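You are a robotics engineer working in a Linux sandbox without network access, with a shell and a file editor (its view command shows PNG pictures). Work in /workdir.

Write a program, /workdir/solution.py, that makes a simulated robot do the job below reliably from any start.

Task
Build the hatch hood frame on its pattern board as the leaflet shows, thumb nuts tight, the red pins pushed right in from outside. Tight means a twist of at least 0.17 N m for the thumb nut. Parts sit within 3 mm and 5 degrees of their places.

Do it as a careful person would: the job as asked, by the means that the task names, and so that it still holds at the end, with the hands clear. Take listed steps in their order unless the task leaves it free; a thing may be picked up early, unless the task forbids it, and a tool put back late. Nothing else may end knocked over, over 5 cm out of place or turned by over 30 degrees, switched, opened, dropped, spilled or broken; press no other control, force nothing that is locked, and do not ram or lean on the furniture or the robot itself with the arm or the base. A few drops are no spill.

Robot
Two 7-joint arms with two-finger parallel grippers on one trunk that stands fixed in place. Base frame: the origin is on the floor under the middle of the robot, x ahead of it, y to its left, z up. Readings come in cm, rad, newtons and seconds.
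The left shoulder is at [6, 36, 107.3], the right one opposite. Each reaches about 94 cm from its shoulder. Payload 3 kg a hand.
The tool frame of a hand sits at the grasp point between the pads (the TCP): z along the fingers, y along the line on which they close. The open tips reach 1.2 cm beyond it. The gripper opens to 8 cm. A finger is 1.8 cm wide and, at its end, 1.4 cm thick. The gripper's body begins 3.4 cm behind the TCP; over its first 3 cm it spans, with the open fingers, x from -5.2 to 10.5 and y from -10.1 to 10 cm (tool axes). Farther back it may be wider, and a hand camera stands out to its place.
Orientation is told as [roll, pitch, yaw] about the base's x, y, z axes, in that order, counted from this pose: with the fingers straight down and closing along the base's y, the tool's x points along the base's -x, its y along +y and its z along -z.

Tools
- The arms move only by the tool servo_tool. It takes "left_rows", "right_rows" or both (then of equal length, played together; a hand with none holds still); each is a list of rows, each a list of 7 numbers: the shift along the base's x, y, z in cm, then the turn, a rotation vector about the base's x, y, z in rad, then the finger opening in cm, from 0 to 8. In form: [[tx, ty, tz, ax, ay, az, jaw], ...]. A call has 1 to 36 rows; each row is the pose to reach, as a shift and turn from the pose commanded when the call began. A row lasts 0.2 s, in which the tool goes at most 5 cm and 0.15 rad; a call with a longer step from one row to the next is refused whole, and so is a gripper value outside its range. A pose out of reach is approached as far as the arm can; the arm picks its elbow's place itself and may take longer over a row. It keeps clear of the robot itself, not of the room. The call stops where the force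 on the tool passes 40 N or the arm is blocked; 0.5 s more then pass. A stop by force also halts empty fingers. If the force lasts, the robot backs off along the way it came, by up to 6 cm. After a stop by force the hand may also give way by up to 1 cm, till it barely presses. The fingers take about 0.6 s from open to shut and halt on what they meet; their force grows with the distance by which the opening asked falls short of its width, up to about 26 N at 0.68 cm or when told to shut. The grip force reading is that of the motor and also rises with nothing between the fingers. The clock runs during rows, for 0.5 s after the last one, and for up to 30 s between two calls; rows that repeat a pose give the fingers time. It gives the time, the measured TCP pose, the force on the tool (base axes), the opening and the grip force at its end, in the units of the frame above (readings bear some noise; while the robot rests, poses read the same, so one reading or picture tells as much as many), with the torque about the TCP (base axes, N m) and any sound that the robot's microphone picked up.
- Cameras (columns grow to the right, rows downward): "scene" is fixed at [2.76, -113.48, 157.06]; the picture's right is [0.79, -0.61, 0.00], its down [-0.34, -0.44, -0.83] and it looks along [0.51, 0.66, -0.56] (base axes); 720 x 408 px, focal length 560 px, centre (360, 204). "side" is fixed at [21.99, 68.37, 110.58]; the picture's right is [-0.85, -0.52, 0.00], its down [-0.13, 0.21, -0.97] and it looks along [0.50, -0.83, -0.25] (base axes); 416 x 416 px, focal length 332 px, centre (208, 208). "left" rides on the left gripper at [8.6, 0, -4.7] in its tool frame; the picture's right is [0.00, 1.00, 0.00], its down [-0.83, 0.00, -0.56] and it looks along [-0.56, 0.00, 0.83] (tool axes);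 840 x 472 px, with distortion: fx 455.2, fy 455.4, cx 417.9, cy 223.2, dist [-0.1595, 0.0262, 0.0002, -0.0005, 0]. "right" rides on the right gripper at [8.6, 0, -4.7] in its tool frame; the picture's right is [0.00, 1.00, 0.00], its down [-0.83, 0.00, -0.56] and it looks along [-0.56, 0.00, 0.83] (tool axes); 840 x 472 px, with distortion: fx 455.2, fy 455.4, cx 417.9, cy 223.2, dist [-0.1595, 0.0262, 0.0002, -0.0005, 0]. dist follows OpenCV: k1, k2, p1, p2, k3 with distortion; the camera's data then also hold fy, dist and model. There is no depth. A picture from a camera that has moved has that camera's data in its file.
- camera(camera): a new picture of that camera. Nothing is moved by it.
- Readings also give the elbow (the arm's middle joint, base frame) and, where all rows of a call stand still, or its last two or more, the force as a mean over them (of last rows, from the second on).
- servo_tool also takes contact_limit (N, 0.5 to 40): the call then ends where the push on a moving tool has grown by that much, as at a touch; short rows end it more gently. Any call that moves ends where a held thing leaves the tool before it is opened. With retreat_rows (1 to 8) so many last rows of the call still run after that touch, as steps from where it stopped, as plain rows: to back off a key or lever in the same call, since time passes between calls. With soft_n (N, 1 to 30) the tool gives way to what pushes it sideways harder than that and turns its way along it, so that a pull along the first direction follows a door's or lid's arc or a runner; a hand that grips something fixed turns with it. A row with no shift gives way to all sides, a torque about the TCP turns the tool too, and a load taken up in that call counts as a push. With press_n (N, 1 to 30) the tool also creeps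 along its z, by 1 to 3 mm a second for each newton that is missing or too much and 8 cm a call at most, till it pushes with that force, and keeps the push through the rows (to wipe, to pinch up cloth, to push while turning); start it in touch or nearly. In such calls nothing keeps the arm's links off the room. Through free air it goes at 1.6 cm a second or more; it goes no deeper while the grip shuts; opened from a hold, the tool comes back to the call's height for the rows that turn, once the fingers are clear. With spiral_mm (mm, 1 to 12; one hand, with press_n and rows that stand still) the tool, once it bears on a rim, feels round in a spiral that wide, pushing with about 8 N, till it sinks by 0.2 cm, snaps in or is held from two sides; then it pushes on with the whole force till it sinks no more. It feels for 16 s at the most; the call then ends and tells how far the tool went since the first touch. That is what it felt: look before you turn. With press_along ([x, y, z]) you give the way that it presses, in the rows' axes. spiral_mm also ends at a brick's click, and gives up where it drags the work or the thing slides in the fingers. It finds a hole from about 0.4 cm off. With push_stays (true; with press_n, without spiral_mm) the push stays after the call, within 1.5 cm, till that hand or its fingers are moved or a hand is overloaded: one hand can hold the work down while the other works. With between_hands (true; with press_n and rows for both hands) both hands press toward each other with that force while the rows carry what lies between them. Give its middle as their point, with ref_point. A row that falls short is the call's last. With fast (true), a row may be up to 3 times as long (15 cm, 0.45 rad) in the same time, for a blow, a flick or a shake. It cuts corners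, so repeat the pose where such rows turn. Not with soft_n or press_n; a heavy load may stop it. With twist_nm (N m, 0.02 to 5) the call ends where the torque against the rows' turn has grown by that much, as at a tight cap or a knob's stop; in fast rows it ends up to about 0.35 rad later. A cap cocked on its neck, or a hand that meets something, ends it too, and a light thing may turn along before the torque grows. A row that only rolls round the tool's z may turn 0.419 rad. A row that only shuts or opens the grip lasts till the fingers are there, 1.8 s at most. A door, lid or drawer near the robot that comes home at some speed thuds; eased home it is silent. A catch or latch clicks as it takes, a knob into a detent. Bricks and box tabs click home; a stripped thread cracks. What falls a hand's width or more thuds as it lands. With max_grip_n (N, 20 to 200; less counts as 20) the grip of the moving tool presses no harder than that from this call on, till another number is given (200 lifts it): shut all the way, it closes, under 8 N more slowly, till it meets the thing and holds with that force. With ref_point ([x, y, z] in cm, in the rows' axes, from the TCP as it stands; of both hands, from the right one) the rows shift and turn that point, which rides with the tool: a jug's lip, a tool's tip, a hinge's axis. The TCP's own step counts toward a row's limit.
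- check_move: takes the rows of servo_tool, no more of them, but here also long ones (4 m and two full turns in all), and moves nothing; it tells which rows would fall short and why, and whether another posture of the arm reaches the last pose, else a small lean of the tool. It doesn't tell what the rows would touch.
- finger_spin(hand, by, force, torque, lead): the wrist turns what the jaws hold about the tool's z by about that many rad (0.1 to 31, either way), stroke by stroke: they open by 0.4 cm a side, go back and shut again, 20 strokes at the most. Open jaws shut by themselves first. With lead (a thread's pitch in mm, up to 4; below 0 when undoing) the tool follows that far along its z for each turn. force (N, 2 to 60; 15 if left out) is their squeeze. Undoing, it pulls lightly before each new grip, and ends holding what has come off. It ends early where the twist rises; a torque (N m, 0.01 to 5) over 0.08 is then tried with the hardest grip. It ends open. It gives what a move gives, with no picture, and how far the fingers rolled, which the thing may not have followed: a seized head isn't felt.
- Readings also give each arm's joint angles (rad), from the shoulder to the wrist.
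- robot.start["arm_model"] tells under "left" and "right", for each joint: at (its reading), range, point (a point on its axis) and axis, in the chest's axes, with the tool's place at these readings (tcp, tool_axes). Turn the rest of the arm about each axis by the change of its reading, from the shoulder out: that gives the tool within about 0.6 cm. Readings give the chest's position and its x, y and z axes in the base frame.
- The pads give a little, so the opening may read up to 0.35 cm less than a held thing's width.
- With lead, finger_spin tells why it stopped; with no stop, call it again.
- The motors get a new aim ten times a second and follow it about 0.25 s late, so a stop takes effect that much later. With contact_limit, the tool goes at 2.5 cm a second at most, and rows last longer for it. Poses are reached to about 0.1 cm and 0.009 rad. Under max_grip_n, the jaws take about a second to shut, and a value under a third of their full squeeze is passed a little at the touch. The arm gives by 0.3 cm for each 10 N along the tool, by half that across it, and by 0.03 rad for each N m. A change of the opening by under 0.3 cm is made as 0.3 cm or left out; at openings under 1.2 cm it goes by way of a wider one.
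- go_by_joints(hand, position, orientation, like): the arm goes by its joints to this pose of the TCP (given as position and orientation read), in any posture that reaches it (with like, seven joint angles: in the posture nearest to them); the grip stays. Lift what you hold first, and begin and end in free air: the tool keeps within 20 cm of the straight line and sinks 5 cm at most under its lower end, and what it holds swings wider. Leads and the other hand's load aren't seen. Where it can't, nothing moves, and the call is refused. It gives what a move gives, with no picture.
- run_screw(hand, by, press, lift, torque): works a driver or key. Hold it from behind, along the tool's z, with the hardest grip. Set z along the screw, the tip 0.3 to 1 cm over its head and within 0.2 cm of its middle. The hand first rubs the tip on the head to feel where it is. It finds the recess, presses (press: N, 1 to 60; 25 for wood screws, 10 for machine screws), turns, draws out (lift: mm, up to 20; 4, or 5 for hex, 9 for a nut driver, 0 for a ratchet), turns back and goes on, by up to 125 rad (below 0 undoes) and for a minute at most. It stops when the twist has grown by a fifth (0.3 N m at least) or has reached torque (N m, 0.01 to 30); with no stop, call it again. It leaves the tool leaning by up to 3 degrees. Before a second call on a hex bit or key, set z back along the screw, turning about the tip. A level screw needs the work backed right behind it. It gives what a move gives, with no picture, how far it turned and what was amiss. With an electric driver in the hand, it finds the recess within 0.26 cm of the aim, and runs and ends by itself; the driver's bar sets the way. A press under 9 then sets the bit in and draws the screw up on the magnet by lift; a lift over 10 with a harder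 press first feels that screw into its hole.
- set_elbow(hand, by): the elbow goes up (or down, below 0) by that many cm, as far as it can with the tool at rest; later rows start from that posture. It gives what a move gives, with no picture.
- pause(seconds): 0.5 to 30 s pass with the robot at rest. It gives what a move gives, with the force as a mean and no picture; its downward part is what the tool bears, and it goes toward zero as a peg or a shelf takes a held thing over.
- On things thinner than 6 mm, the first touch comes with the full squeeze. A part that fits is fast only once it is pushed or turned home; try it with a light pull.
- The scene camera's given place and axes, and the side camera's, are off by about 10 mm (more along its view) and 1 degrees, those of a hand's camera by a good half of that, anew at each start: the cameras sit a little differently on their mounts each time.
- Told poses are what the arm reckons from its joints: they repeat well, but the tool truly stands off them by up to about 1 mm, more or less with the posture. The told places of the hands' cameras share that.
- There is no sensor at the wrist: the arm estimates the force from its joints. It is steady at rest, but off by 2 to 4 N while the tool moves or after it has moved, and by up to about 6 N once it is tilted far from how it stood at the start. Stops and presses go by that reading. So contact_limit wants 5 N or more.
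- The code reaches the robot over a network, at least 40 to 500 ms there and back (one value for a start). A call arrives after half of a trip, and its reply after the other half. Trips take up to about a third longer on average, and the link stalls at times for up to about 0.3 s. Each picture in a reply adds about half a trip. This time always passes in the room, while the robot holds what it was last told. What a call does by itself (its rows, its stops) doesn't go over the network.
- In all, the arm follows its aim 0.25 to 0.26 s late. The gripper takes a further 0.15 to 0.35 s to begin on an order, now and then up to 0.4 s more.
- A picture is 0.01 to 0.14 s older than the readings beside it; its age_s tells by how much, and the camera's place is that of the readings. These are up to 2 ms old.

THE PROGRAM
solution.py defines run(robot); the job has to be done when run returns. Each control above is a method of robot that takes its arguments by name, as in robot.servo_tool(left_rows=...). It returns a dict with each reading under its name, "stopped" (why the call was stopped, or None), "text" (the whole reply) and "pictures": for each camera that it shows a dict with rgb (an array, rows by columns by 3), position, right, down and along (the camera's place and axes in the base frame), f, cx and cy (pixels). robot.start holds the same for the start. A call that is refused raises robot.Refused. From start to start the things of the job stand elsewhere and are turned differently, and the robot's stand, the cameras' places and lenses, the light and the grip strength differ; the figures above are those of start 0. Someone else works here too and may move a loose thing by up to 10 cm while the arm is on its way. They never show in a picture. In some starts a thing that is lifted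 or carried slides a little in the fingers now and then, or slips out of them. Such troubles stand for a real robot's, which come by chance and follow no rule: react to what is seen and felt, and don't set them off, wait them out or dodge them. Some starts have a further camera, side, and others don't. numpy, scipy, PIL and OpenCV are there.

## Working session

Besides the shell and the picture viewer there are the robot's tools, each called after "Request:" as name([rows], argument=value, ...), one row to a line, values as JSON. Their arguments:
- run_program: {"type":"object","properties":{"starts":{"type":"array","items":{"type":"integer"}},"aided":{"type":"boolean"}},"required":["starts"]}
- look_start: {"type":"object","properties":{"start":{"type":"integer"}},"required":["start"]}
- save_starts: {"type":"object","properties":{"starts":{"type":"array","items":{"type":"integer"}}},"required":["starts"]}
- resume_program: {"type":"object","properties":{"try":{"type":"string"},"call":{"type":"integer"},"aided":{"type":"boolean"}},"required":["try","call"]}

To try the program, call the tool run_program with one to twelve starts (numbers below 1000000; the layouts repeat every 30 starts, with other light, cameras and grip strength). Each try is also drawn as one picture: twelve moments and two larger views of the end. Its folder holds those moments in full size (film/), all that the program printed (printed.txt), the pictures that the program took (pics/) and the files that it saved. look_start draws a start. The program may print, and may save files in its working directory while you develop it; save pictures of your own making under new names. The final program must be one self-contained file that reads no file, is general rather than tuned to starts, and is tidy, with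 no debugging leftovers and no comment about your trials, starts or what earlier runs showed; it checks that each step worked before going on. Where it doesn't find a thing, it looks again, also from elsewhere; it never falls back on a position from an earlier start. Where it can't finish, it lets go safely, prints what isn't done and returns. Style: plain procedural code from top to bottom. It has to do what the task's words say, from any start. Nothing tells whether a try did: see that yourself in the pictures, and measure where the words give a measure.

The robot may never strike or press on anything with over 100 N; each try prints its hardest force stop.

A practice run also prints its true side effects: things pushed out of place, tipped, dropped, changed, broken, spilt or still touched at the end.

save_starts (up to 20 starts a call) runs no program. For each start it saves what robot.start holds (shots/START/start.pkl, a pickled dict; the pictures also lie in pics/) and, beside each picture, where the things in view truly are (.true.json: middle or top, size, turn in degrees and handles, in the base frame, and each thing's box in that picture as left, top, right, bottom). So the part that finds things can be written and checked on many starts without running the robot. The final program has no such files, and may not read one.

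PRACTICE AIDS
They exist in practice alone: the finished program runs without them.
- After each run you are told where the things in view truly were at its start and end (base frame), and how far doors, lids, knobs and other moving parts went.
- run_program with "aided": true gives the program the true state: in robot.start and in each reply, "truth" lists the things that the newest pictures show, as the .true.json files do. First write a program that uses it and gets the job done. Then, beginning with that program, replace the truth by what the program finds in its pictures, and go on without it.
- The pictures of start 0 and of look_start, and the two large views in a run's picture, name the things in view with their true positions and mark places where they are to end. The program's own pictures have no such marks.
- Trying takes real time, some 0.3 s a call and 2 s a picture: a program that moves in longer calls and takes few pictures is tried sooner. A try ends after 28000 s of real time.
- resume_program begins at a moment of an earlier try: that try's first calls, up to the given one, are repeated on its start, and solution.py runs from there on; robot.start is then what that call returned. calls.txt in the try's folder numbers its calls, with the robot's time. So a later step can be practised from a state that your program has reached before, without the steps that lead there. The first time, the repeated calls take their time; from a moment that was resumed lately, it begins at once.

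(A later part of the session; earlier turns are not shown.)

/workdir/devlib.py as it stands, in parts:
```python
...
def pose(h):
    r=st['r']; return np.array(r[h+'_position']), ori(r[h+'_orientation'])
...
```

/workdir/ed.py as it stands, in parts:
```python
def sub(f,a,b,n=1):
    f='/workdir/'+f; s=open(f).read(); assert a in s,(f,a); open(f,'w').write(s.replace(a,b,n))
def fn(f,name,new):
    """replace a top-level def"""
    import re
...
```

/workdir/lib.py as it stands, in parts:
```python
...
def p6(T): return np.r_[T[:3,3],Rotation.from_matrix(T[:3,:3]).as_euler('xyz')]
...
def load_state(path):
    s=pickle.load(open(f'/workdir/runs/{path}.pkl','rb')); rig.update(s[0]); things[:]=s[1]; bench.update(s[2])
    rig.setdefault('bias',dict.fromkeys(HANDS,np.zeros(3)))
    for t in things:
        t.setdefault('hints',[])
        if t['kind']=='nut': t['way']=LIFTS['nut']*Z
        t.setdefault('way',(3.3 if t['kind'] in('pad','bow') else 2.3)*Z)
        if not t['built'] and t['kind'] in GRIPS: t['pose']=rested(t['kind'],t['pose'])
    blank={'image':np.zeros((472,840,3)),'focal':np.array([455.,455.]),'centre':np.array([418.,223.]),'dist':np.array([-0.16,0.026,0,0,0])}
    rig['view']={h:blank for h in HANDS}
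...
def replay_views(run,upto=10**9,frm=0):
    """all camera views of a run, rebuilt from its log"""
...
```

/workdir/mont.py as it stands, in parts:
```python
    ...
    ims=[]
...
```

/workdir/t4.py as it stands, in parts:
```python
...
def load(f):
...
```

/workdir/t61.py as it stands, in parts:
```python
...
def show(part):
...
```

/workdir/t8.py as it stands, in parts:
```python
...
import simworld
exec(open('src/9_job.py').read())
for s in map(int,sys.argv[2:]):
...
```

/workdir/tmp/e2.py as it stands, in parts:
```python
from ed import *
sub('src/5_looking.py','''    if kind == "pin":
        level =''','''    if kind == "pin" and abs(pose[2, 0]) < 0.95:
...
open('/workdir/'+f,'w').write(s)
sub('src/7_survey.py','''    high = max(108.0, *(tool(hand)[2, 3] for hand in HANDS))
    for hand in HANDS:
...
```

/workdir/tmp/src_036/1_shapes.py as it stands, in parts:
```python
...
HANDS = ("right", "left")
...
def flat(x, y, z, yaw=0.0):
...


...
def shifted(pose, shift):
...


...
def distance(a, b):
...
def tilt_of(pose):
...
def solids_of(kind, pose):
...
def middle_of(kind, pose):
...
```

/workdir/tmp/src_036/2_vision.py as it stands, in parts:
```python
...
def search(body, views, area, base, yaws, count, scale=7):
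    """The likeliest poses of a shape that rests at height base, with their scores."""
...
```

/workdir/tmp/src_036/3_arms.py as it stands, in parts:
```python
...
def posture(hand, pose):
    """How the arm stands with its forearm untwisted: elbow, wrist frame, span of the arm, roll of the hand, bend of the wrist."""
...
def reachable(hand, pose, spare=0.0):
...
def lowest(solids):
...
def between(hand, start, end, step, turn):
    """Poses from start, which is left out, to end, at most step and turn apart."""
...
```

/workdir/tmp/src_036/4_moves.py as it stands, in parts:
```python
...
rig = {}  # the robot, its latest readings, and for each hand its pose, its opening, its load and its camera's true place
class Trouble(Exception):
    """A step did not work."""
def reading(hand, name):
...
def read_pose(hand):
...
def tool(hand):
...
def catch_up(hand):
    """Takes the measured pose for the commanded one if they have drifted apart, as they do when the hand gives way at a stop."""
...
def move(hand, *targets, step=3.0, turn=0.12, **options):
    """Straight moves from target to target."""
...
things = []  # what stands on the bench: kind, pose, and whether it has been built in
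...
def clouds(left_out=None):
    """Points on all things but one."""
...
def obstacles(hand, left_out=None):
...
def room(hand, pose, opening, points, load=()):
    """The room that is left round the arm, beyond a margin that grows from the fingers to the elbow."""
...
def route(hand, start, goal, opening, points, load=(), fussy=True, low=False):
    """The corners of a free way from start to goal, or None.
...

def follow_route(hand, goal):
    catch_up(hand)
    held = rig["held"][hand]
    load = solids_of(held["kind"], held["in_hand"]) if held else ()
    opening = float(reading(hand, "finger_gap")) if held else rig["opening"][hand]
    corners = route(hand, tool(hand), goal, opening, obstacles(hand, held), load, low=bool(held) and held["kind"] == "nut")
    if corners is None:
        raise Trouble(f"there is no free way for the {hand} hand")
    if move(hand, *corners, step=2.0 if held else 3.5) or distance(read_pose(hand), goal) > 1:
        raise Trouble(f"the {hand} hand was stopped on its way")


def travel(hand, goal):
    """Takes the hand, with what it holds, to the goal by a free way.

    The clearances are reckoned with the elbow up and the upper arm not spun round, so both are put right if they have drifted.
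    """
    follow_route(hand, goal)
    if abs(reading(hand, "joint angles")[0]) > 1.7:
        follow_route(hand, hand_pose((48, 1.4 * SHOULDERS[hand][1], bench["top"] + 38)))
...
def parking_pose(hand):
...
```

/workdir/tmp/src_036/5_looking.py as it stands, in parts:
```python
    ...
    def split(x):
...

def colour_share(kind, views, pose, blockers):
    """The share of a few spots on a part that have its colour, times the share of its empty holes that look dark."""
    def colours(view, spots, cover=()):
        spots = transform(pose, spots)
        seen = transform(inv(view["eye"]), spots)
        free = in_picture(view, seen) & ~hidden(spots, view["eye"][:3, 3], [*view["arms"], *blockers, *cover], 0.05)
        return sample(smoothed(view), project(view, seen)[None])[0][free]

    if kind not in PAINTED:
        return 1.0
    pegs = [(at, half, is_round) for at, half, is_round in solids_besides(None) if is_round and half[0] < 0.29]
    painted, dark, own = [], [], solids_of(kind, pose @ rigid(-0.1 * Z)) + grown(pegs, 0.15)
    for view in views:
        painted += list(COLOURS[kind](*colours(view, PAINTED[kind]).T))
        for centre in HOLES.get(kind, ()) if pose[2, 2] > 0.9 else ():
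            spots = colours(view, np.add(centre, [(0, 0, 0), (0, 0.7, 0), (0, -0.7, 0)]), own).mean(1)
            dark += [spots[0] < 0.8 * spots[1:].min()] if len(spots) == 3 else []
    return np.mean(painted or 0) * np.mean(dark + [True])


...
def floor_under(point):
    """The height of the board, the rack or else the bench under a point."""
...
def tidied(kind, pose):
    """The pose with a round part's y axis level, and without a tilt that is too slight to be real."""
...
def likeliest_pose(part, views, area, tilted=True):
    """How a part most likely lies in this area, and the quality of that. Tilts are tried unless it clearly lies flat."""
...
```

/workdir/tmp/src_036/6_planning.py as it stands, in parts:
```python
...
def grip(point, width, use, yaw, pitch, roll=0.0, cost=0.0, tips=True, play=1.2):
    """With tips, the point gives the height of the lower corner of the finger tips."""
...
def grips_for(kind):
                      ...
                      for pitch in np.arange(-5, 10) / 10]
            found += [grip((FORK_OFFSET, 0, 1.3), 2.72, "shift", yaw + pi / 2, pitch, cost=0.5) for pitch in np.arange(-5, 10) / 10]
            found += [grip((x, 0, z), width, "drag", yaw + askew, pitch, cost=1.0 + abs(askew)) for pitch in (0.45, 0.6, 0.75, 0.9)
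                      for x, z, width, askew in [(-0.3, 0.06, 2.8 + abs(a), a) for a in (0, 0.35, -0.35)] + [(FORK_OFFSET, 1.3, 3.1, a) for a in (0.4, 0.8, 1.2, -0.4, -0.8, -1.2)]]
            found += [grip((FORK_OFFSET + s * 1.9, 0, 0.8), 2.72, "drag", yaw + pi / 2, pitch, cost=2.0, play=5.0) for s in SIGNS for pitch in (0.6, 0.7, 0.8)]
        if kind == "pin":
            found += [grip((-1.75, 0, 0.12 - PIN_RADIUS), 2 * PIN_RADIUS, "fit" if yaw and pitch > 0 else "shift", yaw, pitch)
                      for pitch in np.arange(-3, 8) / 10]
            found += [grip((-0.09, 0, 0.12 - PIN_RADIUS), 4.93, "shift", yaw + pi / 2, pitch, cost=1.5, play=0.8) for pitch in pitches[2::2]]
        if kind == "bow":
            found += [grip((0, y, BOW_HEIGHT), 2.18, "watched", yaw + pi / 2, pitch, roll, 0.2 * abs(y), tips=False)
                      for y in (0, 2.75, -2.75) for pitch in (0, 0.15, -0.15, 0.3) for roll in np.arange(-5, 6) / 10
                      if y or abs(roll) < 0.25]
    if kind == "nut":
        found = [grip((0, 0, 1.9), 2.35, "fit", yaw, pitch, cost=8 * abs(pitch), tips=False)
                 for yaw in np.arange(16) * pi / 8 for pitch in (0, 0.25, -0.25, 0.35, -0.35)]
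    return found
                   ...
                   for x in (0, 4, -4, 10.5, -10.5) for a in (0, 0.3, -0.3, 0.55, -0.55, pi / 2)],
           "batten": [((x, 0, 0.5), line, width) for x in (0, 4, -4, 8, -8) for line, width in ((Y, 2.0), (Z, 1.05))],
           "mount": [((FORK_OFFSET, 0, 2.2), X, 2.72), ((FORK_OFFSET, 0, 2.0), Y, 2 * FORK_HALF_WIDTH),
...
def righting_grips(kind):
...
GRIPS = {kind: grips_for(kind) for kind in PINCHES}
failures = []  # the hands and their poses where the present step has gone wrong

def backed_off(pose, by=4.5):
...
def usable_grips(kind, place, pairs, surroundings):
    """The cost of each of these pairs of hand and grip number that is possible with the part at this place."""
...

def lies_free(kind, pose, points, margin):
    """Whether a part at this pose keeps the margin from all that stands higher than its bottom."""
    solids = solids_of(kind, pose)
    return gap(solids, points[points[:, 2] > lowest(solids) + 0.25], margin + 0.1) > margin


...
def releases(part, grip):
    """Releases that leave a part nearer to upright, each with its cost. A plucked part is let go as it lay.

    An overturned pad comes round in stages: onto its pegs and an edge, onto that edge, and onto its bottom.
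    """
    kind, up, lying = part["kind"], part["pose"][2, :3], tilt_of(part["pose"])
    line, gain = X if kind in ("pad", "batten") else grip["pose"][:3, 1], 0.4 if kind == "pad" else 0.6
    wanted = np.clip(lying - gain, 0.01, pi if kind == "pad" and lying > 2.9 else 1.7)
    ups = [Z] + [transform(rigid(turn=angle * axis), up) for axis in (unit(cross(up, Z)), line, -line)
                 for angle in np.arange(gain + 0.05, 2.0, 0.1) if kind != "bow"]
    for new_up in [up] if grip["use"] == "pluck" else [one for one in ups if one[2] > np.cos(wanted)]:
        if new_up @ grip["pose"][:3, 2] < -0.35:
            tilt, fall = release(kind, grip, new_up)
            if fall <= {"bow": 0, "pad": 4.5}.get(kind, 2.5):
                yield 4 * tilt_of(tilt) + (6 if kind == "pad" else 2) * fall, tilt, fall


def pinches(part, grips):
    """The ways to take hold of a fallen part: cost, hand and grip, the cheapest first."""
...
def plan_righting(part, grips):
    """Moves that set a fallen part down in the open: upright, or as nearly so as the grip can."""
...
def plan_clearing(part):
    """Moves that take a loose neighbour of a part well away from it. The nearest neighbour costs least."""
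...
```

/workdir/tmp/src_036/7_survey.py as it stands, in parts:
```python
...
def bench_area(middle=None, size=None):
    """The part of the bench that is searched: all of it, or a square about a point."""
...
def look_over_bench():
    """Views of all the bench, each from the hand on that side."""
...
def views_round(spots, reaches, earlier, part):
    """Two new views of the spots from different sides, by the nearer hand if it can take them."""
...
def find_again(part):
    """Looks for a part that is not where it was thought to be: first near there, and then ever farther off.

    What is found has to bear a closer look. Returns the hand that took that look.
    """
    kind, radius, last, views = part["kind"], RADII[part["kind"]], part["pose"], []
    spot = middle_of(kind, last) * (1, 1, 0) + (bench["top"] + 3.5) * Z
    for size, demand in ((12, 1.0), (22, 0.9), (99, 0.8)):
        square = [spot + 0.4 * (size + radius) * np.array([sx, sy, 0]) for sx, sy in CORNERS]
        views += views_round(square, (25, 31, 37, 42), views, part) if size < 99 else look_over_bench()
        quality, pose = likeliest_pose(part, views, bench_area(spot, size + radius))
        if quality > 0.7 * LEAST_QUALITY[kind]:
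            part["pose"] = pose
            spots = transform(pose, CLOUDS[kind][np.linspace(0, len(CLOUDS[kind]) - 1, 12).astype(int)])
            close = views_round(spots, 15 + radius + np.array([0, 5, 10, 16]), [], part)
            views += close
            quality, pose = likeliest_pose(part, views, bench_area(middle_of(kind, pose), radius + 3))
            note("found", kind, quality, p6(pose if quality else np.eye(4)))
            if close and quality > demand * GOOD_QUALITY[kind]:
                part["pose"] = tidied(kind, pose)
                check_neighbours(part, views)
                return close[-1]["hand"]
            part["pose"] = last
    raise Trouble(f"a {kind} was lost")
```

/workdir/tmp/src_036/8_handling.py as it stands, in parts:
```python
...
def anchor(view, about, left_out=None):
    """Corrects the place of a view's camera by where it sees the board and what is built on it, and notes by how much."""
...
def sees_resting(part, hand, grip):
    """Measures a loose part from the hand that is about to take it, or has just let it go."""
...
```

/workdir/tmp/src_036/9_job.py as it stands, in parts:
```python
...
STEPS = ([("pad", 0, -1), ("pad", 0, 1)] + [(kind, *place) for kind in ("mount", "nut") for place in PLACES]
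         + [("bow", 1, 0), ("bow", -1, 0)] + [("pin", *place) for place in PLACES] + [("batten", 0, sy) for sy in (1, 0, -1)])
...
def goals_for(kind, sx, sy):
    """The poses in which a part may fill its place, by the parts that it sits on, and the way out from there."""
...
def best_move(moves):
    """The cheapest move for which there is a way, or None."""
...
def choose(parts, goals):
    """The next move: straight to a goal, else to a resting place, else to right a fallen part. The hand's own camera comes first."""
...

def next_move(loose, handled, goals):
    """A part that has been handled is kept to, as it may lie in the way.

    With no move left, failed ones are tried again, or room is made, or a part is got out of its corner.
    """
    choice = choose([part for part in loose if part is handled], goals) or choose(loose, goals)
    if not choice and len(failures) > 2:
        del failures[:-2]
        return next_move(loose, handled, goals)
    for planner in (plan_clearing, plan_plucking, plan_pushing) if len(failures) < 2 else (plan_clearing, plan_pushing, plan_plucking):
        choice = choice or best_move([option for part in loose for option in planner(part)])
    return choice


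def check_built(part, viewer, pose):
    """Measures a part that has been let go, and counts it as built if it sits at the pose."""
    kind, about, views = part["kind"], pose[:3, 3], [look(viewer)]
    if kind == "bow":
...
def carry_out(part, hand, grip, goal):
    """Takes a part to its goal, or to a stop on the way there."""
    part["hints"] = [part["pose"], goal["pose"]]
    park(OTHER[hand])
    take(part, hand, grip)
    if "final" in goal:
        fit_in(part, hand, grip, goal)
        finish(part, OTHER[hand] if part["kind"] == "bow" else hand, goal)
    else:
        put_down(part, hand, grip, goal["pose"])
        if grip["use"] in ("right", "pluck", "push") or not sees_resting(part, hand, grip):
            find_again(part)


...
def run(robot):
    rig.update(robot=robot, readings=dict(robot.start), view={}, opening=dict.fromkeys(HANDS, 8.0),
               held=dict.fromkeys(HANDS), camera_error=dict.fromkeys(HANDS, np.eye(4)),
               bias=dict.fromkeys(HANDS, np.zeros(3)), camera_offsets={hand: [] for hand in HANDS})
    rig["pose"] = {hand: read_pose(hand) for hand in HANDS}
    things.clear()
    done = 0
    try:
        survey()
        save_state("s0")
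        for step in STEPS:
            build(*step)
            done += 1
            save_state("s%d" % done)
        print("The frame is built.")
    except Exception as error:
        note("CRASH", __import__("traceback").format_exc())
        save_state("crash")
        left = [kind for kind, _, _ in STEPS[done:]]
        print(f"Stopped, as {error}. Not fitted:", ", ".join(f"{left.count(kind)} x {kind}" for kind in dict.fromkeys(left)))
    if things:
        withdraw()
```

```bash
cd /workdir && export OMP_NUM_THREADS=1 OPENBLAS_NUM_THREADS=1 && sed -n '/^ 599/,$p' runs/036_start5/notes.txt | grep -v cand | cut -c1-200 | head -70; cat > t74.py <<'E'
from lib import *
load_state('036_start5/crash'); h='right'
print(p6(tool(h)),p6(tool('left')),rig['opening'],posture(h,tool(h))[2:])
pts=obstacles(h)
print('room',room(h,tool(h),rig['opening'][h],pts))
for d in (1,2,4,6,8,10,14,18):
    for name,q in (('back',backed_off(tool(h),d)),('up',shifted(tool(h),d*Z)),('-x',shifted(tool(h),-d*X)),('-y',shifted(tool(h),-d*Y)),('+y',shifted(tool(h),d*Y))): print(name,d,'%.2f'%room(h,q,0,pts),reachable(h,q,-0.6),end=' | ')
    print()
L=pickle.load(open('runs/036_start5/log.pkl','rb'))
for c in L[655:]: print(c[0],c[2]['right_position'],c[2]['right_orientation'],len(c[1].get('right_rows',[])))
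E
python -W ignore t74.py
```

```text
 599   1857 p171 anchor left 0.481 700 [-0.028  0.097 -0.081] [-0.003 -0.002 -0.   ]
 599   1857 p171 measure pin 0.446 143 [ 0.225 -0.085  0.002  0.008 -0.     0.014] near 0.45 far 0.49 colour 1.00
 599   1857 p171 built pin True [0.078 0.226 0.031] [ 0.006  0.    -0.012]
 599   1857 p171 truth [86.8, -24.8, 78.5]/1.0 [72.5, -0.8, 76.5]/-177.0 [64.8, 2.7, 78.5]/174.0 [86.7, 3.3, 78.5]/-2.0
 599   1857 p171 STATE s15
 599   1857 p171 =====plan pin -1 -1 right push [ 1.297 -0.293  2.16  -2.867  0.164 -1.354] from [72.294 -0.844 76.409  0.    -0.193  1.83 ] to [72.294 -4.844 76.409  0.    -0.193  1.83 ] False
 603   1930 p172 measure pin 0.591 144 [-0.049 -0.159  0.054  0.006 -0.012  0.032] near 0.59 far 0.58 colour 1.00
 605   1933 p172 feel False -0.046 [-1.  -0.8  1. ]
 606   1934 p172 shut 0.0 26.8 [-1.  -0.9  1. ]
 607   1937 p172 feel False -0.003 [-0.3 -1.4  1.3]
 618   1981 p176 found pin 0.523 [72.492 -1.078 76.489  0.003 -0.204  1.843]
 618   1981 p176 =====plan pin -1 -1 left push [ 2.382 -0.526  1.685  2.614  0.062 -1.951] from [72.492 -1.078 76.436  0.    -0.204  1.843] to [72.492 -5.078 76.436  0.    -0.204  1.843] False
 622   2024 p177 measure pin 0.556 201 [ 0.158  0.065 -0.048  0.009 -0.01   0.001] near 0.56 far 0.56 colour 1.00
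 624   2028 p177 feel False -0.041 [-0.9  0.  -3.6]
 625   2029 p177 shut 0.0 18.9 [-0.9 -0.1 -3.6]
 626   2031 p177 feel False 0.029 [-2.4 -0.2  1.3]
 637   2075 p181 found pin 0.535 [72.564 -2.019 76.398 -0.005 -0.129  1.871]
 637   2075 p181 =====plan pin -1 -1 left push [ 2.055 -0.823  1.669  2.841  0.334 -1.353] from [72.564 -2.019 76.254 -0.    -0.129  1.871] to [72.564 -6.019 76.254 -0.    -0.129  1.871] False
 641   2117 p182 measure pin 0.577 203 [ 0.113  0.17  -0.02   0.016 -0.033 -0.004] near 0.58 far 0.57 colour 1.00
 643   2121 p182 feel False 0.017 [-1.   0.2 -1.7]
 644   2122 p182 shut 0.0 19.0 [-0.9  0.1 -1.6]
 645   2125 p182 feel False -0.008 [-2.1  1.2 -0.6]
 656   2167 p186 found pin 0.51 [72.594 -2.816 75.98  -0.006  0.025  1.913]
 656   2167 p186 =====plan pin -1 -1 right push [ 1.249 -1.204  2.02  -2.967  0.369 -2.26 ] from [72.594 -2.816 75.933  0.     0.     1.913] to [72.594 -6.816 75.933  0.     0.     1.913] False
 658   2204 p187 measure pin 0.645 158 [0.019 0.013 0.028 0.    0.    0.004] near 0.65 far 0.64 colour 0.50
 660   2208 p187 feel False -0.037 [ 0.8 -2.  -1.6]
 661   2209 p187 shut 0.0 27.8 [ 0.7 -2.  -1.5]
 662   2212 p187 feel False 0.115 [-0.4  0.   2.9]
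 664   2214 p187 TROUBLE there is no free way for the right hand
 664   2214 p187 truth [86.8, -24.8, 78.5]/1.0 [72.6, -5.6, 75.9]/-171.0 [64.8, 2.7, 78.5]/174.0 [86.7, 3.3, 78.5]/-2.0
 664   2214 p187 STATE t2214
 664   2214 p187 TROUBLE there is no free way for the right hand
 664   2214 p187 truth [86.8, -24.8, 78.5]/1.0 [72.6, -5.6, 75.9]/-171.0 [64.8, 2.7, 78.5]/174.0 [86.7, 3.3, 78.5]/-2.0
 664   2214 p187 STATE t2214
 664   2214 p187 TROUBLE there is no free way for the right hand
 664   2214 p187 truth [86.8, -24.8, 78.5]/1.0 [72.6, -5.6, 75.9]/-171.0 [64.8, 2.7, 78.5]/174.0 [86.7, 3.3, 78.5]/-2.0
 664   2214 p187 STATE t2214
 664   2214 p187 TROUBLE there is no free way for the right hand
 664   2214 p187 truth [86.8, -24.8, 78.5]/1.0 [72.6, -5.6, 75.9]/-171.0 [64.8, 2.7, 78.5]/174.0 [86.7, 3.3, 78.5]/-2.0
 664   2214 p187 STATE t2214
 664   2214 p187 CRASH Traceback (most recent call last):
  File "solution.py", line 2221, in real_run
    build(*step)
    ~~~~~^^^^^^^
  File "solution.py", line 2333, in build
    _build(kind,sx,sy)
    ~~~~~~^^^^^^^^^^^^
  File "solution.py", line 2201, in build
    raise Trouble(f"no way was found to fit a {kind}")
<run_path>.Trouble: no way was found to fit a pin

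 664   2214 p187 STATE crash
 664   2214 p187 TROUBLE tolerated there is no free way for the right hand
 664   2214 p187 cpu {'OPENBLAS_NUM_THREADS': '1', 'OMP_NUM_THREADS': '1'} 2 1315.079 MB 216
[74.548 -6.513 82.086 -2.967  0.369 -0.347] [60.    57.6   98.993  3.142  0.     3.142] {'right': 0.0, 'left': 0.0} (np.float64(69.40983976556491), np.float64(2.449945296627569), np.float64(1.2329665426974934))
room 1.1013414909739738
back 1 1.19 True | up 1 1.51 True | -x 1 1.70 True | -y 1 1.13 True | +y 1 1.08 True | 
back 2 1.19 True | up 2 1.70 True | -x 2 1.70 True | -y 2 1.08 True | +y 2 1.02 True | 
back 4 1.05 True | up 4 1.43 True | -x 4 0.48 True | -y 4 1.14 True | +y 4 1.00 True | 
back 6 -0.62 True | up 6 0.26 True | -x 6 -0.83 True | -y 6 1.14 True | +y 6 0.96 True | 
back 8 -1.43 True | up 8 -0.62 True | -x 8 -1.37 True | -y 8 1.15 True | +y 8 0.72 False | 
back 10 -1.48 True | up 10 0.15 True | -x 10 -1.96 True | -y 10 0.24 True | +y 10 0.49 False | 
back 14 0.19 False | up 14 1.70 True | -x 14 -2.94 True | -y 14 -0.52 True | +y 14 -0.47 False | 
back 18 1.70 False | up 18 1.70 True | -x 18 -1.80 True | -y 18 1.19 True | +y 18 1.68 False | 
servo_tool [72.89, -10.5, 94.36] [-0.004, -0.002, 1.57] 20Traceback (most recent call last):
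  File "/workdir/t74.py", line 10, in <module>
    for c in L[655:]: print(c[0],c[2]['right_position'],c[2]['right_orientation'],len(c[1].get('right_rows',[])))
                                 ~~~~^^^^^^^^^^^^^^^^^^
KeyError: 'right_position'
```

```bash
cd /workdir && for s in 13 29; do echo "=== $s"; grep -E '=====plan pin|TROUBLE|found|CRASH|CHAOS' runs/036_start$s/notes.txt | cut -c1-230 | tail -26; done; echo; grep -h -A12 'CHAOS drop pin' runs/036_*/notes.txt | grep -E 'CHAOS' | wc -l; python - <<'E'
import glob,re,numpy as np
for f in sorted(glob.glob('runs/036_*/notes.txt')):
    d=None
    for l in open(f):
        if 'CHAOS drop' in l: d=(l.split()[5],np.array(re.findall(r'\[(.*?)\]',l)[0].split(),float))
        elif d and ('found' in l):
            p=np.array(re.findall(r'\[(.*?)\]',l)[0].split(),float); print(f[9:17],d[0],d[1],'h %.1f'%(d[1][2]-74),'went %.1f'%np.hypot(*(p[:2]-d[1][:2])),l.split()[5],p[:3].round(0)); d=None
E
```

```text
=== 13
 179    471 p62 CHAOS drop mount 7 [ 77.32 -43.33  80.36]
 179    471 p62 TROUBLE the right hand was stopped on its way
 190    523 p66 found mount 0.597 [ 70.115 -45.781  74.075   0.004  -0.004  -0.307]
 307    796 p101 =====plan pin 1 1 right shift [-1.75   0.     0.58   3.142  0.     3.142] from [ 56.483 -42.443  74.81    0.      0.      1.563] to [57.255 11.991 74.81   0.     0.     0.786] False
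 316    835 p102 CHAOS drop pin 8 [ 63.56 -44.15  87.09]
 316    835 p102 TROUBLE the right hand was stopped on its way
 327    868 p106 found pin 0.554 [ 63.446 -42.368  75.915  -0.009  -0.011   1.567]
 327    868 p106 =====plan pin 1 1 right pluck [-1.992 -0.069  0.635  3.108  0.084 -2.93 ] from [ 63.446 -42.368  75.909   0.      0.      1.567] to [ 61.769 -51.008  74.91    0.      0.      0.   ] False
 346    950 p111 found pin 0.451 [ 61.881 -50.614  74.794   0.005   0.005   0.223]
 346    950 p111 =====plan pin 1 1 right shift [-1.75   0.     0.58   3.142  0.     3.142] from [ 61.881 -50.614  74.81    0.      0.      0.223] to [57.255 11.991 74.81   0.     0.     0.786] False
 358   1003 p113 =====plan pin 1 1 left fit [-2.089  0.     0.879  3.142 -0.6   -0.   ] from [57.292 12.035 74.81   0.     0.     0.792] to [86.793  2.925 78.67   0.5    0.    -1.563] True
 388   1064 p121 =====plan pin 1 -1 right fit [-1.984  0.     0.836  3.142 -0.4   -0.   ] from [ 58.275 -30.508  74.81    0.      0.      1.534] to [ 86.715 -24.948  78.67   -0.4     0.      1.562] True
 399   1090 p122 CHAOS drop pin 9 [ 65.78 -36.88  80.94]
 399   1090 p122 TROUBLE the right hand was stopped on its way
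 411   1122 p126 found pin 0.479 [ 60.499 -37.18   74.827  -0.003  -0.026   1.546]
 411   1122 p126 =====plan pin 1 -1 right shift [-0.09  -0.     0.58  -3.142  0.    -1.571] from [ 60.499 -37.18   74.81    0.      0.      1.546] to [ 55.499 -34.18   74.81    0.      0.      1.546] False
 423   1159 p128 =====plan pin 1 -1 right fit [-1.984  0.     0.836  3.142 -0.4   -0.   ] from [ 55.503 -34.263  74.81    0.      0.      1.548] to [ 86.715 -24.948  78.67   -0.4     0.      1.562] True
 443   1197 p133 =====plan pin -1 1 right shift [-0.09  -0.     0.58  -3.142  0.    -1.571] from [ 55.01  -13.759  74.81    0.      0.     -1.75 ] to [ 57.264 -29.009  74.81    0.      0.      1.571] False
 453   1231 p134 CHAOS drop pin 30 [ 57.28 -29.06  77.74]
 453   1231 p134 TROUBLE the right hand was stopped on its way
 500   1340 p154 TROUBLE a pin was lost
 543   1472 p174 TROUBLE a pin was lost
 585   1609 p194 TROUBLE a pin was lost
 585   1609 p194 CRASH Traceback (most recent call last):
    raise Trouble(f"no way was found to fit a {kind}")
<run_path>.Trouble: no way was found to fit a pin
=== 29
 227    556 p77 found mount 0.586 [ 73.758 -34.82   76.045  -0.081   0.303   1.302]
 254    626 p84 CHAOS drop mount 4 [ 78.03 -54.16  79.03]
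 254    626 p84 TROUBLE the right hand was stopped on its way
 265    653 p88 found mount 0.65 [ 86.878 -51.041  73.914   0.001   0.001  -2.104]
 285    714 p93 found mount 0.607 [ 77.542 -50.958  73.95   -0.005   0.002  -2.039]
 374    913 p118 =====plan pin 1 1 right shift [-1.75   0.     0.58   3.142  0.     3.142] from [ 56.639 -42.059  74.668   0.      0.      1.287] to [57.293 11.976 74.668  0.     0.     0.785] False
 386    962 p120 =====plan pin 1 1 left fit [-2.089  0.     0.879  3.142 -0.6   -0.   ] from [57.294 12.008 74.668  0.     0.     0.794] to [86.921  2.863 78.528  0.6    0.    -1.593] True
 398   1003 p121 CHAOS drop pin 30 [86.5  14.93 88.27]
 398   1003 p121 TROUBLE the left hand was stopped on its way
 410   1048 p125 found pin 0.52 [101.435  12.318  74.681  -0.005  -0.002   3.115]
 410   1048 p125 =====plan pin 1 1 right shift [-1.75   0.     0.58   3.142  0.     3.142] from [ 57.254 -32.43   74.668   0.      0.      2.114] to [57.293 11.976 74.668  0.     0.     0.785] False
 423   1099 p127 =====plan pin 1 1 left fit [-1.984  0.     0.836  3.142 -0.4   -0.   ] from [57.32  11.956 74.668  0.     0.     0.795] to [86.921  2.863 78.528  0.4    0.    -1.593] True
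 444   1148 p132 =====plan pin 1 -1 right shift [-0.09  -0.     0.58  -3.142  0.    -1.571] from [ 55.807 -24.441  74.668   0.      0.     -1.574] to [ 57.28  -29.024  74.668   0.      0.      1.57 ] False
 457   1181 p134 =====plan pin 1 -1 right fit [-1.984  0.     0.836  3.142 -0.4   -0.   ] from [ 57.218 -29.07   74.668   0.      0.      1.573] to [ 86.81  -25.016  78.528  -0.4     0.      1.563] True
 468   1210 p135 CHAOS drop pin 22 [ 86.44 -30.    80.83]
 468   1210 p135 TROUBLE the right hand was stopped on its way
 479   1246 p139 found pin 0.485 [ 82.646 -29.42   75.063  -0.231  -0.143   2.504]
 479   1246 p139 =====plan pin 1 -1 right shift [-0.09  -0.119  0.735  3.142 -0.2    1.571] from [ 56.665 -15.694  74.668   0.      0.     -1.615] to [ 61.773 -51.025  74.668   0.      0.      3.141] False
 489   1303 p140 CHAOS drop pin 28 [ 61.88 -50.96  77.72]
 489   1303 p140 TROUBLE the right hand was stopped on its way
 532   1399 p159 TROUBLE a pin was lost
 573   1522 p178 TROUBLE a pin was lost
 614   1649 p197 TROUBLE a pin was lost
 614   1649 p197 CRASH Traceback (most recent call last):
    raise Trouble(f"no way was found to fit a {kind}")
<run_path>.Trouble: no way was found to fit a pin

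28
start1/n nut [79.91  1.3  81.8 ] h 7.8 went 3.6 0.324 [79. -2. 76.]
start11/ mount [ 75.65 -39.49  80.37] h 6.4 went 5.9 0.61 [ 70. -42.  75.]
start11/ mount [ 71.68 -26.18  82.38] h 8.4 went 10.5 0.532 [ 75. -36.  75.]
start11/ nut [76.45  0.18 80.97] h 7.0 went 4.6 0.444 [73. -2. 76.]
start11/ nut [ 72.02 -14.11  79.51] h 5.5 went 13.4 0.429 [ 59. -12.  75.]
start11/ nut [70.06  1.97 82.06] h 8.1 went 5.1 0.488 [66.  5. 75.]
start11/ nut [ 68.56 -21.02  80.82] h 6.8 went 3.4 0.608 [ 67. -18.  75.]
start11/ batten [ 71.64 -19.16 100.97] h 27.0 went 8.2 0.839 [ 79. -23.  76.]
start13/ mount [ 75.39 -19.79  82.59] h 8.6 went 8.8 0.605 [ 73. -11.  75.]
start13/ mount [ 77.32 -43.33  80.36] h 6.4 went 7.6 0.597 [ 70. -46.  74.]
start13/ pin [ 63.56 -44.15  87.09] h 13.1 went 1.8 0.554 [ 63. -42.  76.]
start13/ pin [ 65.78 -36.88  80.94] h 6.9 went 5.3 0.479 [ 60. -37.  75.]Traceback (most recent call last):
  File "<stdin>", line 7, in <module>
IndexError: list index out of range
```

```bash
cd /workdir && python - <<'E'
import glob,re,numpy as np
def vec(s): return np.array(s.split(),float)
for pat in ('runs/03[0-5]_*/notes.txt','runs/036_*/notes.txt'):
  n={'side':0,'long':0}
  for f in sorted(glob.glob(pat)):
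    plan=None;d=None;tr=None
    for l in open(f):
        if '=====plan' in l:
            plan=l if 'plan pin' in l else None; tr=None
            if plan:
                g=vec(re.findall(r'\[(.*?)\]',l)[0]); typ='long' if abs(g[0]+0.09)<0.01 else 'side'; n[typ]+=1
        elif plan and 'CHAOS drop' in l: d=vec(re.findall(r'\[(.*?)\]',l)[0])
        elif plan and 'TROUBLE' in l and ('lost' in l or not tr):
            tr=l.split('TROUBLE')[1].strip()
            if 'lost' in l: print(f[5:16],typ,'LOST',d); plan=None; d=None
        elif plan and tr and ' found ' in l:
            v=[vec(x) for x in re.findall(r'\[(.*?)\]',plan)]; p=vec(re.findall(r'\[(.*?)\]',l)[0])
            print(f[5:16],typ,tr[:28],'from',v[1][:2].round(0),'to',v[2][:2].round(0),'found',p[:3].round(0),'' if d is None else 'h %.1f went %.1f'%(d[2]-74,np.hypot(*(p[:2]-d[:2])))); plan=None; d=None
  print(n)
E
```

```text
030_start27 side the pin did not go in from [57.  3.] to [ 65. -25.] found [57.  3. 75.] 
030_start28 side the left hand was stopped on from [57. 12.] to [87.  3.] found [86. 18. 75.] 
030_start37 side the pin did not go in from [ 62. -51.] to [ 65. -25.] found [ 62. -51.  75.] 
034_start39 side the left hand was stopped on from [57. 12.] to [87.  3.] found [83. 11. 75.] 
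034_start39 side the right hand was stopped o from [ 60. -40.] to [57. 12.] found [ 55. -43.  75.] 
034_start49 side the pin can't be fitted as i from [57. 12.] to [87.  3.] found [57. 12. 75.] 
034_start49 side something is in the way to t from [ 57. -31.] to [ 87. -25.] found [ 57. -31.  75.] 
034_start50 side the left hand was stopped on from [57. 12.] to [87.  3.] found [76. 13. 75.] 
{'side': 101, 'long': 31}
036_start13 side the right hand was stopped o from [ 56. -42.] to [57. 12.] found [ 63. -42.  76.] h 13.1 went 1.8
036_start13 side the right hand was stopped o from [ 58. -31.] to [ 87. -25.] found [ 60. -37.  75.] h 6.9 went 5.3
036_start13 long LOST [ 57.28 -29.06  77.74]
036_start20 side the right hand was stopped o from [ 57. -40.] to [57. 12.] found [ 60. -40.  75.] h 3.7 went 4.6
036_start20 side the right hand was stopped o from [ 57. -31.] to [ 87. -25.] found [ 81. -28.  76.] h 6.9 went 4.1
036_start20 long the right hand was stopped o from [ 58. -15.] to [ 62. -51.] found [ 59. -43.  75.] h 14.8 went 6.8
036_start20 side the pin does not sit right from [ 59. -43.] to [65.  3.] found [65.  3. 79.] 
036_start20 side the right hand was stopped o from [ 57. -29.] to [ 65. -25.] found [ 57. -29.  75.] h 6.9 went 6.4
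036_start20 side the right hand was stopped o from [ 57. -29.] to [ 65. -25.] found [ 52. -36.  75.] h 6.9 went 13.0
036_start26 side the right hand was stopped o from [ 55. -29.] to [57. 12.] found [53. 12. 75.] h 3.6 went 5.9
036_start26 side the left hand was stopped on from [53. 12.] to [87.  3.] found [67.  9. 75.] h 5.5 went 4.2
036_start26 side the right hand was stopped o from [ 60. -41.] to [ 87. -25.] found [ 62. -40.  75.] h 4.7 went 4.6
036_start26 side the right hand was stopped o from [ 55. -14.] to [65.  3.] found [67.  8. 75.] h 6.9 went 2.8
036_start26 long the right hand was stopped o from [ 59. -19.] to [ 57. -29.] found [ 56. -27.  75.] h 3.8 went 2.2
036_start26 side the right hand was stopped o from [ 56. -27.] to [ 65. -25.] found [ 62. -36.  75.] h 6.8 went 5.5
036_start29 side the left hand was stopped on from [57. 12.] to [87.  3.] found [101.  12.  75.] h 14.3 went 15.2
036_start29 side the right hand was stopped o from [ 57. -29.] to [ 87. -25.] found [ 83. -29.  75.] h 6.8 went 3.8
036_start29 long LOST [ 61.88 -50.96  77.72]
036_start3/ side the right hand was stopped o from [ 56. -45.] to [57.  7.] found [ 72. -43.  75.] h 18.6 went 10.2
036_start3/ long the right hand was stopped o from [ 58. -20.] to [ 62. -56.] found [ 57. -55.  75.] h 3.8 went 5.2
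036_start3/ long the right hand was stopped o from [ 58. -30.] to [ 62. -56.] found [ 59. -61.  75.] h 5.3 went 6.1
036_start3/ side the pin does not sit right from [ 57. -34.] to [65. -2.] found [65. -2. 78.] 
036_start3/ side the right hand was stopped o from [ 67. -46.] to [ 65. -30.] found [ 64. -46.  75.] h 6.8 went 2.1
036_start5/ side the left hand was stopped on from [ 57. -17.] to [87.  3.] found [72. -1. 76.] h 25.9 went 6.3
036_start5/ side the right hand was stopped o from [ 55. -30.] to [ 87. -25.] found [ 70. -34.  75.] h 6.9 went 3.4
036_start5/ side the right hand was stopped o from [ 66. -34.] to [ 57. -29.] found [ 58. -34.  75.] 
036_start5/ side the right hand was stopped o from [ 58. -34.] to [65.  3.] found [56.  6. 75.] h 6.8 went 2.5
036_start5/ side the pin does not sit right from [55.  3.] to [65.  3.] found [65.  3. 79.] Traceback (most recent call last):
  File "<stdin>", line 17, in <module>
IndexError: list index out of range
```

```bash
cd /workdir && export OMP_NUM_THREADS=1 OPENBLAS_NUM_THREADS=1 && cat ed.py && cat > e1.py <<'E'
from ed import *
f='src/6_planning.py'
sub(f,'''    line, gain = X if kind in ("pad", "batten") else grip["pose"][:3, 1], 0.4 if kind == "pad" else 0.6
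''','''    line, gain = X if kind in ("pad", "batten") else grip["pose"][:3, 1], {"pad": 0.4, "nut": 1.05}.get(kind, 0.6)
''')
sub(f,'for x in (0, 4, -4, 8, -8) for line','for x in (0, 4, -4, 8, -8, 11.5, -11.5) for line')
sub(f,'yaw + pi / 2, pitch, cost=1.5, play=0.8)','yaw + pi / 2, pitch, cost=5.0, play=0.8)')
sub(f,'failures = []  # the hands and their poses where the present step has gone wrong','failures = []  # the hands and their poses where the present step has gone wrong, or has been left to chance')
sub(f,'''def lies_free(''','''def is_cornered(part):
    """Whether no proper grip gets at a part to lift it."""
    pairs = [(hand, k) for hand in HANDS for k, grip in enumerate(GRIPS[part["kind"]]) if grip["use"] != "drag"]
    return not usable_grips(part["kind"], part, pairs, clouds(part))


def lies_free(''')
f='src/9_job.py'
fn(f,'next_move','''def next_move(loose, handled, goals):
    """A part that has been handled is kept to, as it may lie in the way.

    With no move left, failed ones are tried again, or room is made, or a part is got out of its corner.
    """
    if choice := choose([part for part in loose if part is handled], goals) or choose(loose, goals):
        return choice
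    if len(failures) > 2:
        del failures[:-2]
        return next_move(loose, handled, goals)
    cornered = [part for part in loose if part is handled or is_cornered(part)]
    crowded = [*(cornered or loose), {"kind": loose[0]["kind"], "pose": goals[0]["pose"]}]
    choice = best_move([option for part in crowded for option in plan_clearing(part)])
    for planner in (plan_plucking, plan_pushing) if len(failures) < 2 else (plan_pushing, plan_plucking):
        choice = choice or best_move([option for part in cornered for option in planner(part)])
    return choice
''')
sub(f,'''        if grip["use"] in ("right", "pluck", "push") or not sees_resting(part, hand, grip):
''','''        if grip["use"] in ("right", "pluck", "push") or not sees_resting(part, hand, grip):
            failures.append((hand, part["taken_from"] @ grip["pose"]))
''')
sub(f,'''camera_offsets={hand: [] for hand in HANDS})''','''camera_offsets={hand: [] for hand in HANDS}, trail=dict.fromkeys(HANDS, ()))''')
f='src/4_moves.py'
fn(f,'follow_route','''def follow_route(hand, goal):
    """If no way leads on from where it is, the hand first goes back along the way that it came."""
    catch_up(hand)
    held = rig["held"][hand]
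    load, points = solids_of(held["kind"], held["in_hand"]) if held else (), obstacles(hand, held)
    opening = float(reading(hand, "finger_gap")) if held else rig["opening"][hand]
    back = []
    for start in (tool(hand), *rig["trail"][hand][::-1]):
        if back and any(room(hand, pose, opening, points, load) < -0.2 for pose in between(hand, back[-1], start, 1.5, 0.12)):
            break
        back.append(start)
        corners = route(hand, start, goal, opening, points, load, low=bool(held) and held["kind"] == "nut")
        if corners is not None:
            rig["trail"][hand] = (start, *corners)
            if move(hand, *back, *corners, step=2.0 if held else 3.5) or distance(read_pose(hand), goal) > 1:
                raise Trouble(f"the {hand} hand was stopped on its way")
            return
    raise Trouble(f"there is no free way for the {hand} hand")
''')
f='src/7_survey.py'
sub(f,'''        views += views_round(square, (25, 31, 37, 42), views, part) if size < 99 else look_over_bench()
''','''        wide = views_round(square, (25, 31, 37, 42), views, part) if size < 99 else look_over_bench()
        views += [anchor(view, spot) for view in wide]
''')
sub(f,'''            views += close
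''','''            views += [anchor(view, pose[:3, 3]) for view in close]
''')
E
python e1.py && grep -n "def anchor" -A14 src/8_handling.py | head -3; sed -i "s/    rig.setdefault('bias',dict.fromkeys(HANDS,np.zeros(3)))/    rig.setdefault('bias',dict.fromkeys(HANDS,np.zeros(3))); rig.setdefault('trail',dict.fromkeys(HANDS,()))/" lib.py devkit.py
cat > t72.py <<'E'
from lib import *
import lib,time
run='036_start1'; load_state(run+'/crash'); V=replay_views(run,345,256)
part=[t for t in things if t['kind']=='nut' and t['hints']][0]
part['pose']=flat(79.9,1.3,79.9)
lib.note=lambda *a:None
for VV in (V[:4],V[-8:-4]):
    VV=[anchor(v,np.array([80,1,77.5])) for v in VV]
    t=time.time(); q,p=likeliest_pose(part,VV[:2],bench_area(np.array([80,1,77.5]),13.5)); print(q,p6(p),time.time()-t)
    part['pose']=p
    q,p=likeliest_pose(part,VV,bench_area(middle_of('nut',p),4.5)); print(q,p6(p),time.time()-t)
part['pose']=tidied('nut',p); rig['pose']={h:parking_pose(h) for h in HANDS}
import t61; t61.things[:]=things; t61.show(part)
E
python -W ignore t72.py
```

```text
def sub(f,a,b,n=1):
    f='/workdir/'+f; s=open(f).read(); assert a in s,(f,a); open(f,'w').write(s.replace(a,b,n))
def fn(f,name,new):
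    """replace a top-level def"""
    import re
    f='/workdir/'+f; s=open(f).read(); m=re.search(r'(?ms)^def %s\(.*?(?=^\S|\Z)'%name,s.replace('\n\n\n','\n\n\n')); assert m,name
    old=m.group(0); tail=old[len(old.rstrip('\n')):]
    open(f,'w').write(s[:m.start()]+new.strip('\n')+tail+s[m.end():])
5:def anchor(view, about, left_out=None):
6-    """Corrects the place of a view's camera by where it sees the board and what is built on it, and notes by how much."""
7-    expected, built = rigid(rig["bias"][view["hand"]]), [thing for thing in things if thing["built"] and thing is not left_out]
0.6285019165953833 [77.882 -0.237 76.836 -3.085  1.328  2.301] 4.339912414550781
0.5525126655504577 [77.868 -0.251 76.894 -3.095  1.307  2.3  ] 14.578833103179932
0.6059696452159502 [77.861 -0.245 76.923 -3.11   1.289  2.294] 0.9883482456207275
0.548009100424475 [77.855 -0.257 76.894 -3.105  1.312  2.298] 19.05564856529236
nut right pluck cost 3.03 [-0.942 -0.433  0.844 -1.419  0.16  -1.119] width 2.27 take-z [ 0.26  0.33 -0.91] to [73.81  -6.072 76.862 -3.142  1.312  1.572] 38s
```

```bash
cd /workdir && export OMP_NUM_THREADS=1 OPENBLAS_NUM_THREADS=1 && python - <<'E'
import re
s=open('src/8_handling.py').read()
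m=re.search(r'(?ms)^def anchor\(.*?(?=^def )',s); a=m.group(0)
open('src/8_handling.py','w').write(s.replace(a,''))
s=open('src/5_looking.py').read()
open('src/5_looking.py','w').write(s.replace('def colour_share(',a+'def colour_share(',1))
E
cat > t75.py <<'E'
from lib import *
import lib,time
lib.note=lambda *a:None
def show(st,pick,n=None,setpose=None):
    load_state(st); rig['pose']={h:parking_pose(h) for h in HANDS}; rig['held']=dict.fromkeys(HANDS); failures.clear()
    n=n or sum(t['built'] for t in things)-1
    loose=[t for t in things if t['kind']==STEPS[n][0] and not t['built']]
    part=pick(loose)
    if setpose is not None: part['pose']=setpose
    t=time.time(); ch=next_move(loose,part,[{**g,'final':1} for g in goals_for(*STEPS[n])])
    if ch:
        pt,h,g,goal=ch; print(st,pt['kind'],p6(pt['pose']),h,g['use'],p6(g['pose']),'width %.2f'%g['width'],'take-z',(pt['pose']@g['pose'])[:3,2].round(2),'to',p6(goal['pose']),'tilt %.2f fall %.2f'%(tilt_of(goal['pose']),lowest(solids_of(pt['kind'],goal['pose']))-floor_under(goal['pose'][:3,3])),'%.0fs'%(time.time()-t),flush=True)
    else: print(st,'no plan','%.0fs'%(time.time()-t),flush=True)
if __name__=='__main__':
  show('036_start23/crash',lambda l:l[0])
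  show('036_start26/crash',lambda l:None)
  show('036_start17/t376',lambda l:[t for t in l if t['hints'] and abs(t['hints'][1][1,3]+23.9)<1][0],setpose=flat(80.126,-27.367,75.269,0.056))
  load_state('036_start5/crash'); h='right'
  L=pickle.load(open('runs/036_start5/log.pkl','rb'))
  for c in L[655:]: print(c[0],c[2].get('right_position'),c[2].get('right_orientation'),len(c[1].get('right_rows',[])))
E
timeout 550 python -W ignore t75.py
```

```text
036_start23/crash nut [57.367  3.022 75.178  3.142  1.54  -2.354] left pluck [-0.389 -0.486  0.96   1.63  -0.049  1.454] width 2.04 take-z [ 0.02 -0.14 -0.99] to [56.544 11.261 75.209  3.142  1.54  -2.356] tilt 1.60 fall 0.03 61sTraceback (most recent call last):
  File "/workdir/t75.py", line 16, in <module>
    show('036_start26/crash',lambda l:None)
    ~~~~^^^^^^^^^^^^^^^^^^^^^^^^^^^^^^^^^^^
  File "/workdir/t75.py", line 10, in show
    t=time.time(); ch=next_move(loose,part,[{**g,'final':1} for g in goals_for(*STEPS[n])])
                      ~~~~~~~~~^^^^^^^^^^^^^^^^^^^^^^^^^^^^^^^^^^^^^^^^^^^^^^^^^^^^^^^^^^^^
  File "/workdir/src/9_job.py", line 85, in next_move
    crowded = [*(cornered or loose), {"kind": loose[0]["kind"], "pose": goals[0]["pose"]}]
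                                              ~~~~~^^^
IndexError: list index out of range
```

```bash
cd /workdir && export OMP_NUM_THREADS=1 OPENBLAS_NUM_THREADS=1 && python - <<'E'
import glob,re,numpy as np
from scipy.spatial.transform import Rotation as R
def vec(s): return np.array(s.split(),float)
def tilt(v): return np.arccos(R.from_euler('xyz',v[3:]).as_matrix()[2,2])
for f in sorted(glob.glob('runs/03[0-6]_*/notes.txt')+glob.glob('runs/02[0-9]_*/notes.txt')):
    plan=None
    for l in open(f):
        if '=====plan' in l:
            w=l.split('=====plan')[1].split(); plan=l if w[4] in('right','pluck') and w[0]=='nut' else None
        elif plan and (' found ' in l or 'TROUBLE' in l):
            v=[vec(x) for x in re.findall(r'\[(.*?)\]',plan)]
            r=l.split('TROUBLE')[1].strip() if 'TROUBLE' in l else '%.2f'%tilt(vec(re.findall(r'\[(.*?)\]',l)[0]))
            print(f[5:16],w[4],v[1][:3].round(0),'tilt %.2f -> %.2f (z %.1f)'%(tilt(v[1]),tilt(v[2]),v[2][2]),'result',r); plan=None
E
cat > t76.py <<'E'
from lib import *
import lib,time
load_state('036_start23/crash'); rig['pose']={h:parking_pose(h) for h in HANDS}
part=[t for t in things if t['kind']=='nut' and not t['built']][0]
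for pose in (part['pose'],shifted(part['pose'],(0,8,0)),shifted(part['pose'],(17,-12,1.2))):
    part['pose']=pose
    P=pinches(part,righting_grips('nut')); print(len(P),max(np.arccos(-(pose@g['pose'])[2,2]) for c,h,g in P))
    R=[(tilt_of(r[1]),r[2],c,h,g) for c,h,g in P for r in releases(part,g)]; print(len(R))
    for t,f,c,h,g in sorted(R,key=lambda r:4*r[0]+2*r[1])[:6]: print('  tilt %.2f fall %.2f cost %.1f'%(t,f,c),h,p6(g['pose']),'lean %.2f'%np.arccos(-(pose@g['pose'])[2,2]))
    M=plan_righting(part,righting_grips('nut')); print('moves',len(M),bool(best_move(M)))
E
timeout 500 python -W ignore t76.py
```

```text
030_start27 right [54. -5. 75.] tilt 1.58 -> 0.98 (z 75.4) result 0.03
030_start27 right [57.  3. 75.] tilt 1.46 -> 0.76 (z 74.4) result 1.65
030_start27 right [57.  3. 75.] tilt 1.63 -> 0.63 (z 74.3) result 1.61
030_start27 right [58.  3. 75.] tilt 1.61 -> 0.91 (z 75.8) result 1.60
030_start27 right [58.  3. 75.] tilt 1.60 -> 1.00 (z 76.0) result 3.12
030_start27 right [60.  5. 76.] tilt 3.12 -> 2.14 (z 75.9) result 1.59
030_start27 right [55. 11. 75.] tilt 1.59 -> 0.69 (z 74.4) result 1.59
030_start27 right [57. 12. 75.] tilt 1.59 -> 0.39 (z 74.2) result 0.05
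036_start11 right [73. -2. 76.] tilt 1.62 -> 0.97 (z 77.3) result 3.12
036_start11 right [74. -4. 77.] tilt 3.12 -> 1.67 (z 76.9) result 1.57
036_start11 right [74. -8. 76.] tilt 1.57 -> 0.42 (z 75.5) result 0.01
036_start11 right [ 59. -12.  75.] tilt 1.57 -> 0.32 (z 74.2) result 0.01
036_start11 pluck [66.  5. 75.] tilt 0.00 -> 0.00 (z 74.0) result 0.02
036_start16 right [63. 12. 75.] tilt 1.58 -> 0.53 (z 74.5) result 0.01
036_start23 pluck [ 72. -18.  76.] tilt 1.59 -> 1.59 (z 76.3) result 1.57
036_start23 right [ 73. -11.  76.] tilt 1.57 -> 0.53 (z 75.5) result 0.02
036_start23 right [63.  8. 75.] tilt 1.58 -> 0.33 (z 75.4) result 0.02
036_start23 right [58.  1. 75.] tilt 1.58 -> 0.93 (z 74.6) result 1.61
036_start23 right [57.  3. 75.] tilt 1.61 -> 0.96 (z 74.6) result 1.60
036_start23 right [57.  3. 75.] tilt 1.60 -> 0.95 (z 74.6) result 1.60
036_start23 right [57.  3. 75.] tilt 1.60 -> 0.95 (z 74.6) result 1.60
036_start23 right [57.  3. 75.] tilt 1.60 -> 0.95 (z 74.6) result 1.60
036_start23 right [57.  3. 75.] tilt 1.60 -> 0.95 (z 74.6) result 1.60
036_start23 right [57.  3. 75.] tilt 1.60 -> 0.95 (z 74.6) result 1.60
036_start23 right [57.  3. 75.] tilt 1.60 -> 0.95 (z 74.6) result 1.60
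036_start23 right [57.  3. 75.] tilt 1.60 -> 0.95 (z 74.6) result 1.60
036_start23 right [57.  3. 75.] tilt 1.60 -> 0.95 (z 74.6) result 1.61
036_start23 right [57.  3. 75.] tilt 1.61 -> 0.96 (z 74.6) result 1.60
036_start23 right [57.  3. 75.] tilt 1.60 -> 0.95 (z 74.6) result 1.60
036_start23 right [57.  3. 75.] tilt 1.60 -> 0.95 (z 74.6) result 1.60
036_start23 right [57.  3. 75.] tilt 1.60 -> 0.95 (z 74.6) result 1.60
036_start23 right [57.  3. 75.] tilt 1.60 -> 0.95 (z 74.6) result 1.60
036_start23 right [57.  3. 75.] tilt 1.60 -> 0.95 (z 74.6) result 1.60
036_start23 right [57.  3. 75.] tilt 1.60 -> 0.95 (z 74.6) result 1.60
036_start23 right [57.  3. 75.] tilt 1.60 -> 0.95 (z 74.6) result 1.60
94 0.8880014852905797
0
moves 0 False
67 0.6298625315330664
126
  tilt 0.20 fall 0.19 cost 2.9 left [-0.814 -0.     1.435  3.142 -1.129  0.   ] lean 0.47
  tilt 0.20 fall 0.19 cost 2.9 left [-0.814 -0.     1.435  3.142 -1.129  0.   ] lean 0.47
  tilt 0.30 fall 0.00 cost 2.9 left [-0.814 -0.     1.435  3.142 -1.129  0.   ] lean 0.47
  tilt 0.30 fall 0.00 cost 2.9 left [-0.814 -0.     1.435  3.142 -1.129  0.   ] lean 0.47
  tilt 0.30 fall 0.01 cost 2.3 left [-0.452 -0.     1.264  3.142 -1.129  0.   ] lean 0.47
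  tilt 0.30 fall 0.01 cost 2.3 left [-0.452 -0.     1.264  3.142 -1.129  0.   ] lean 0.47
moves 60 True
67 0.8880014852905797
0
moves 0 False
```

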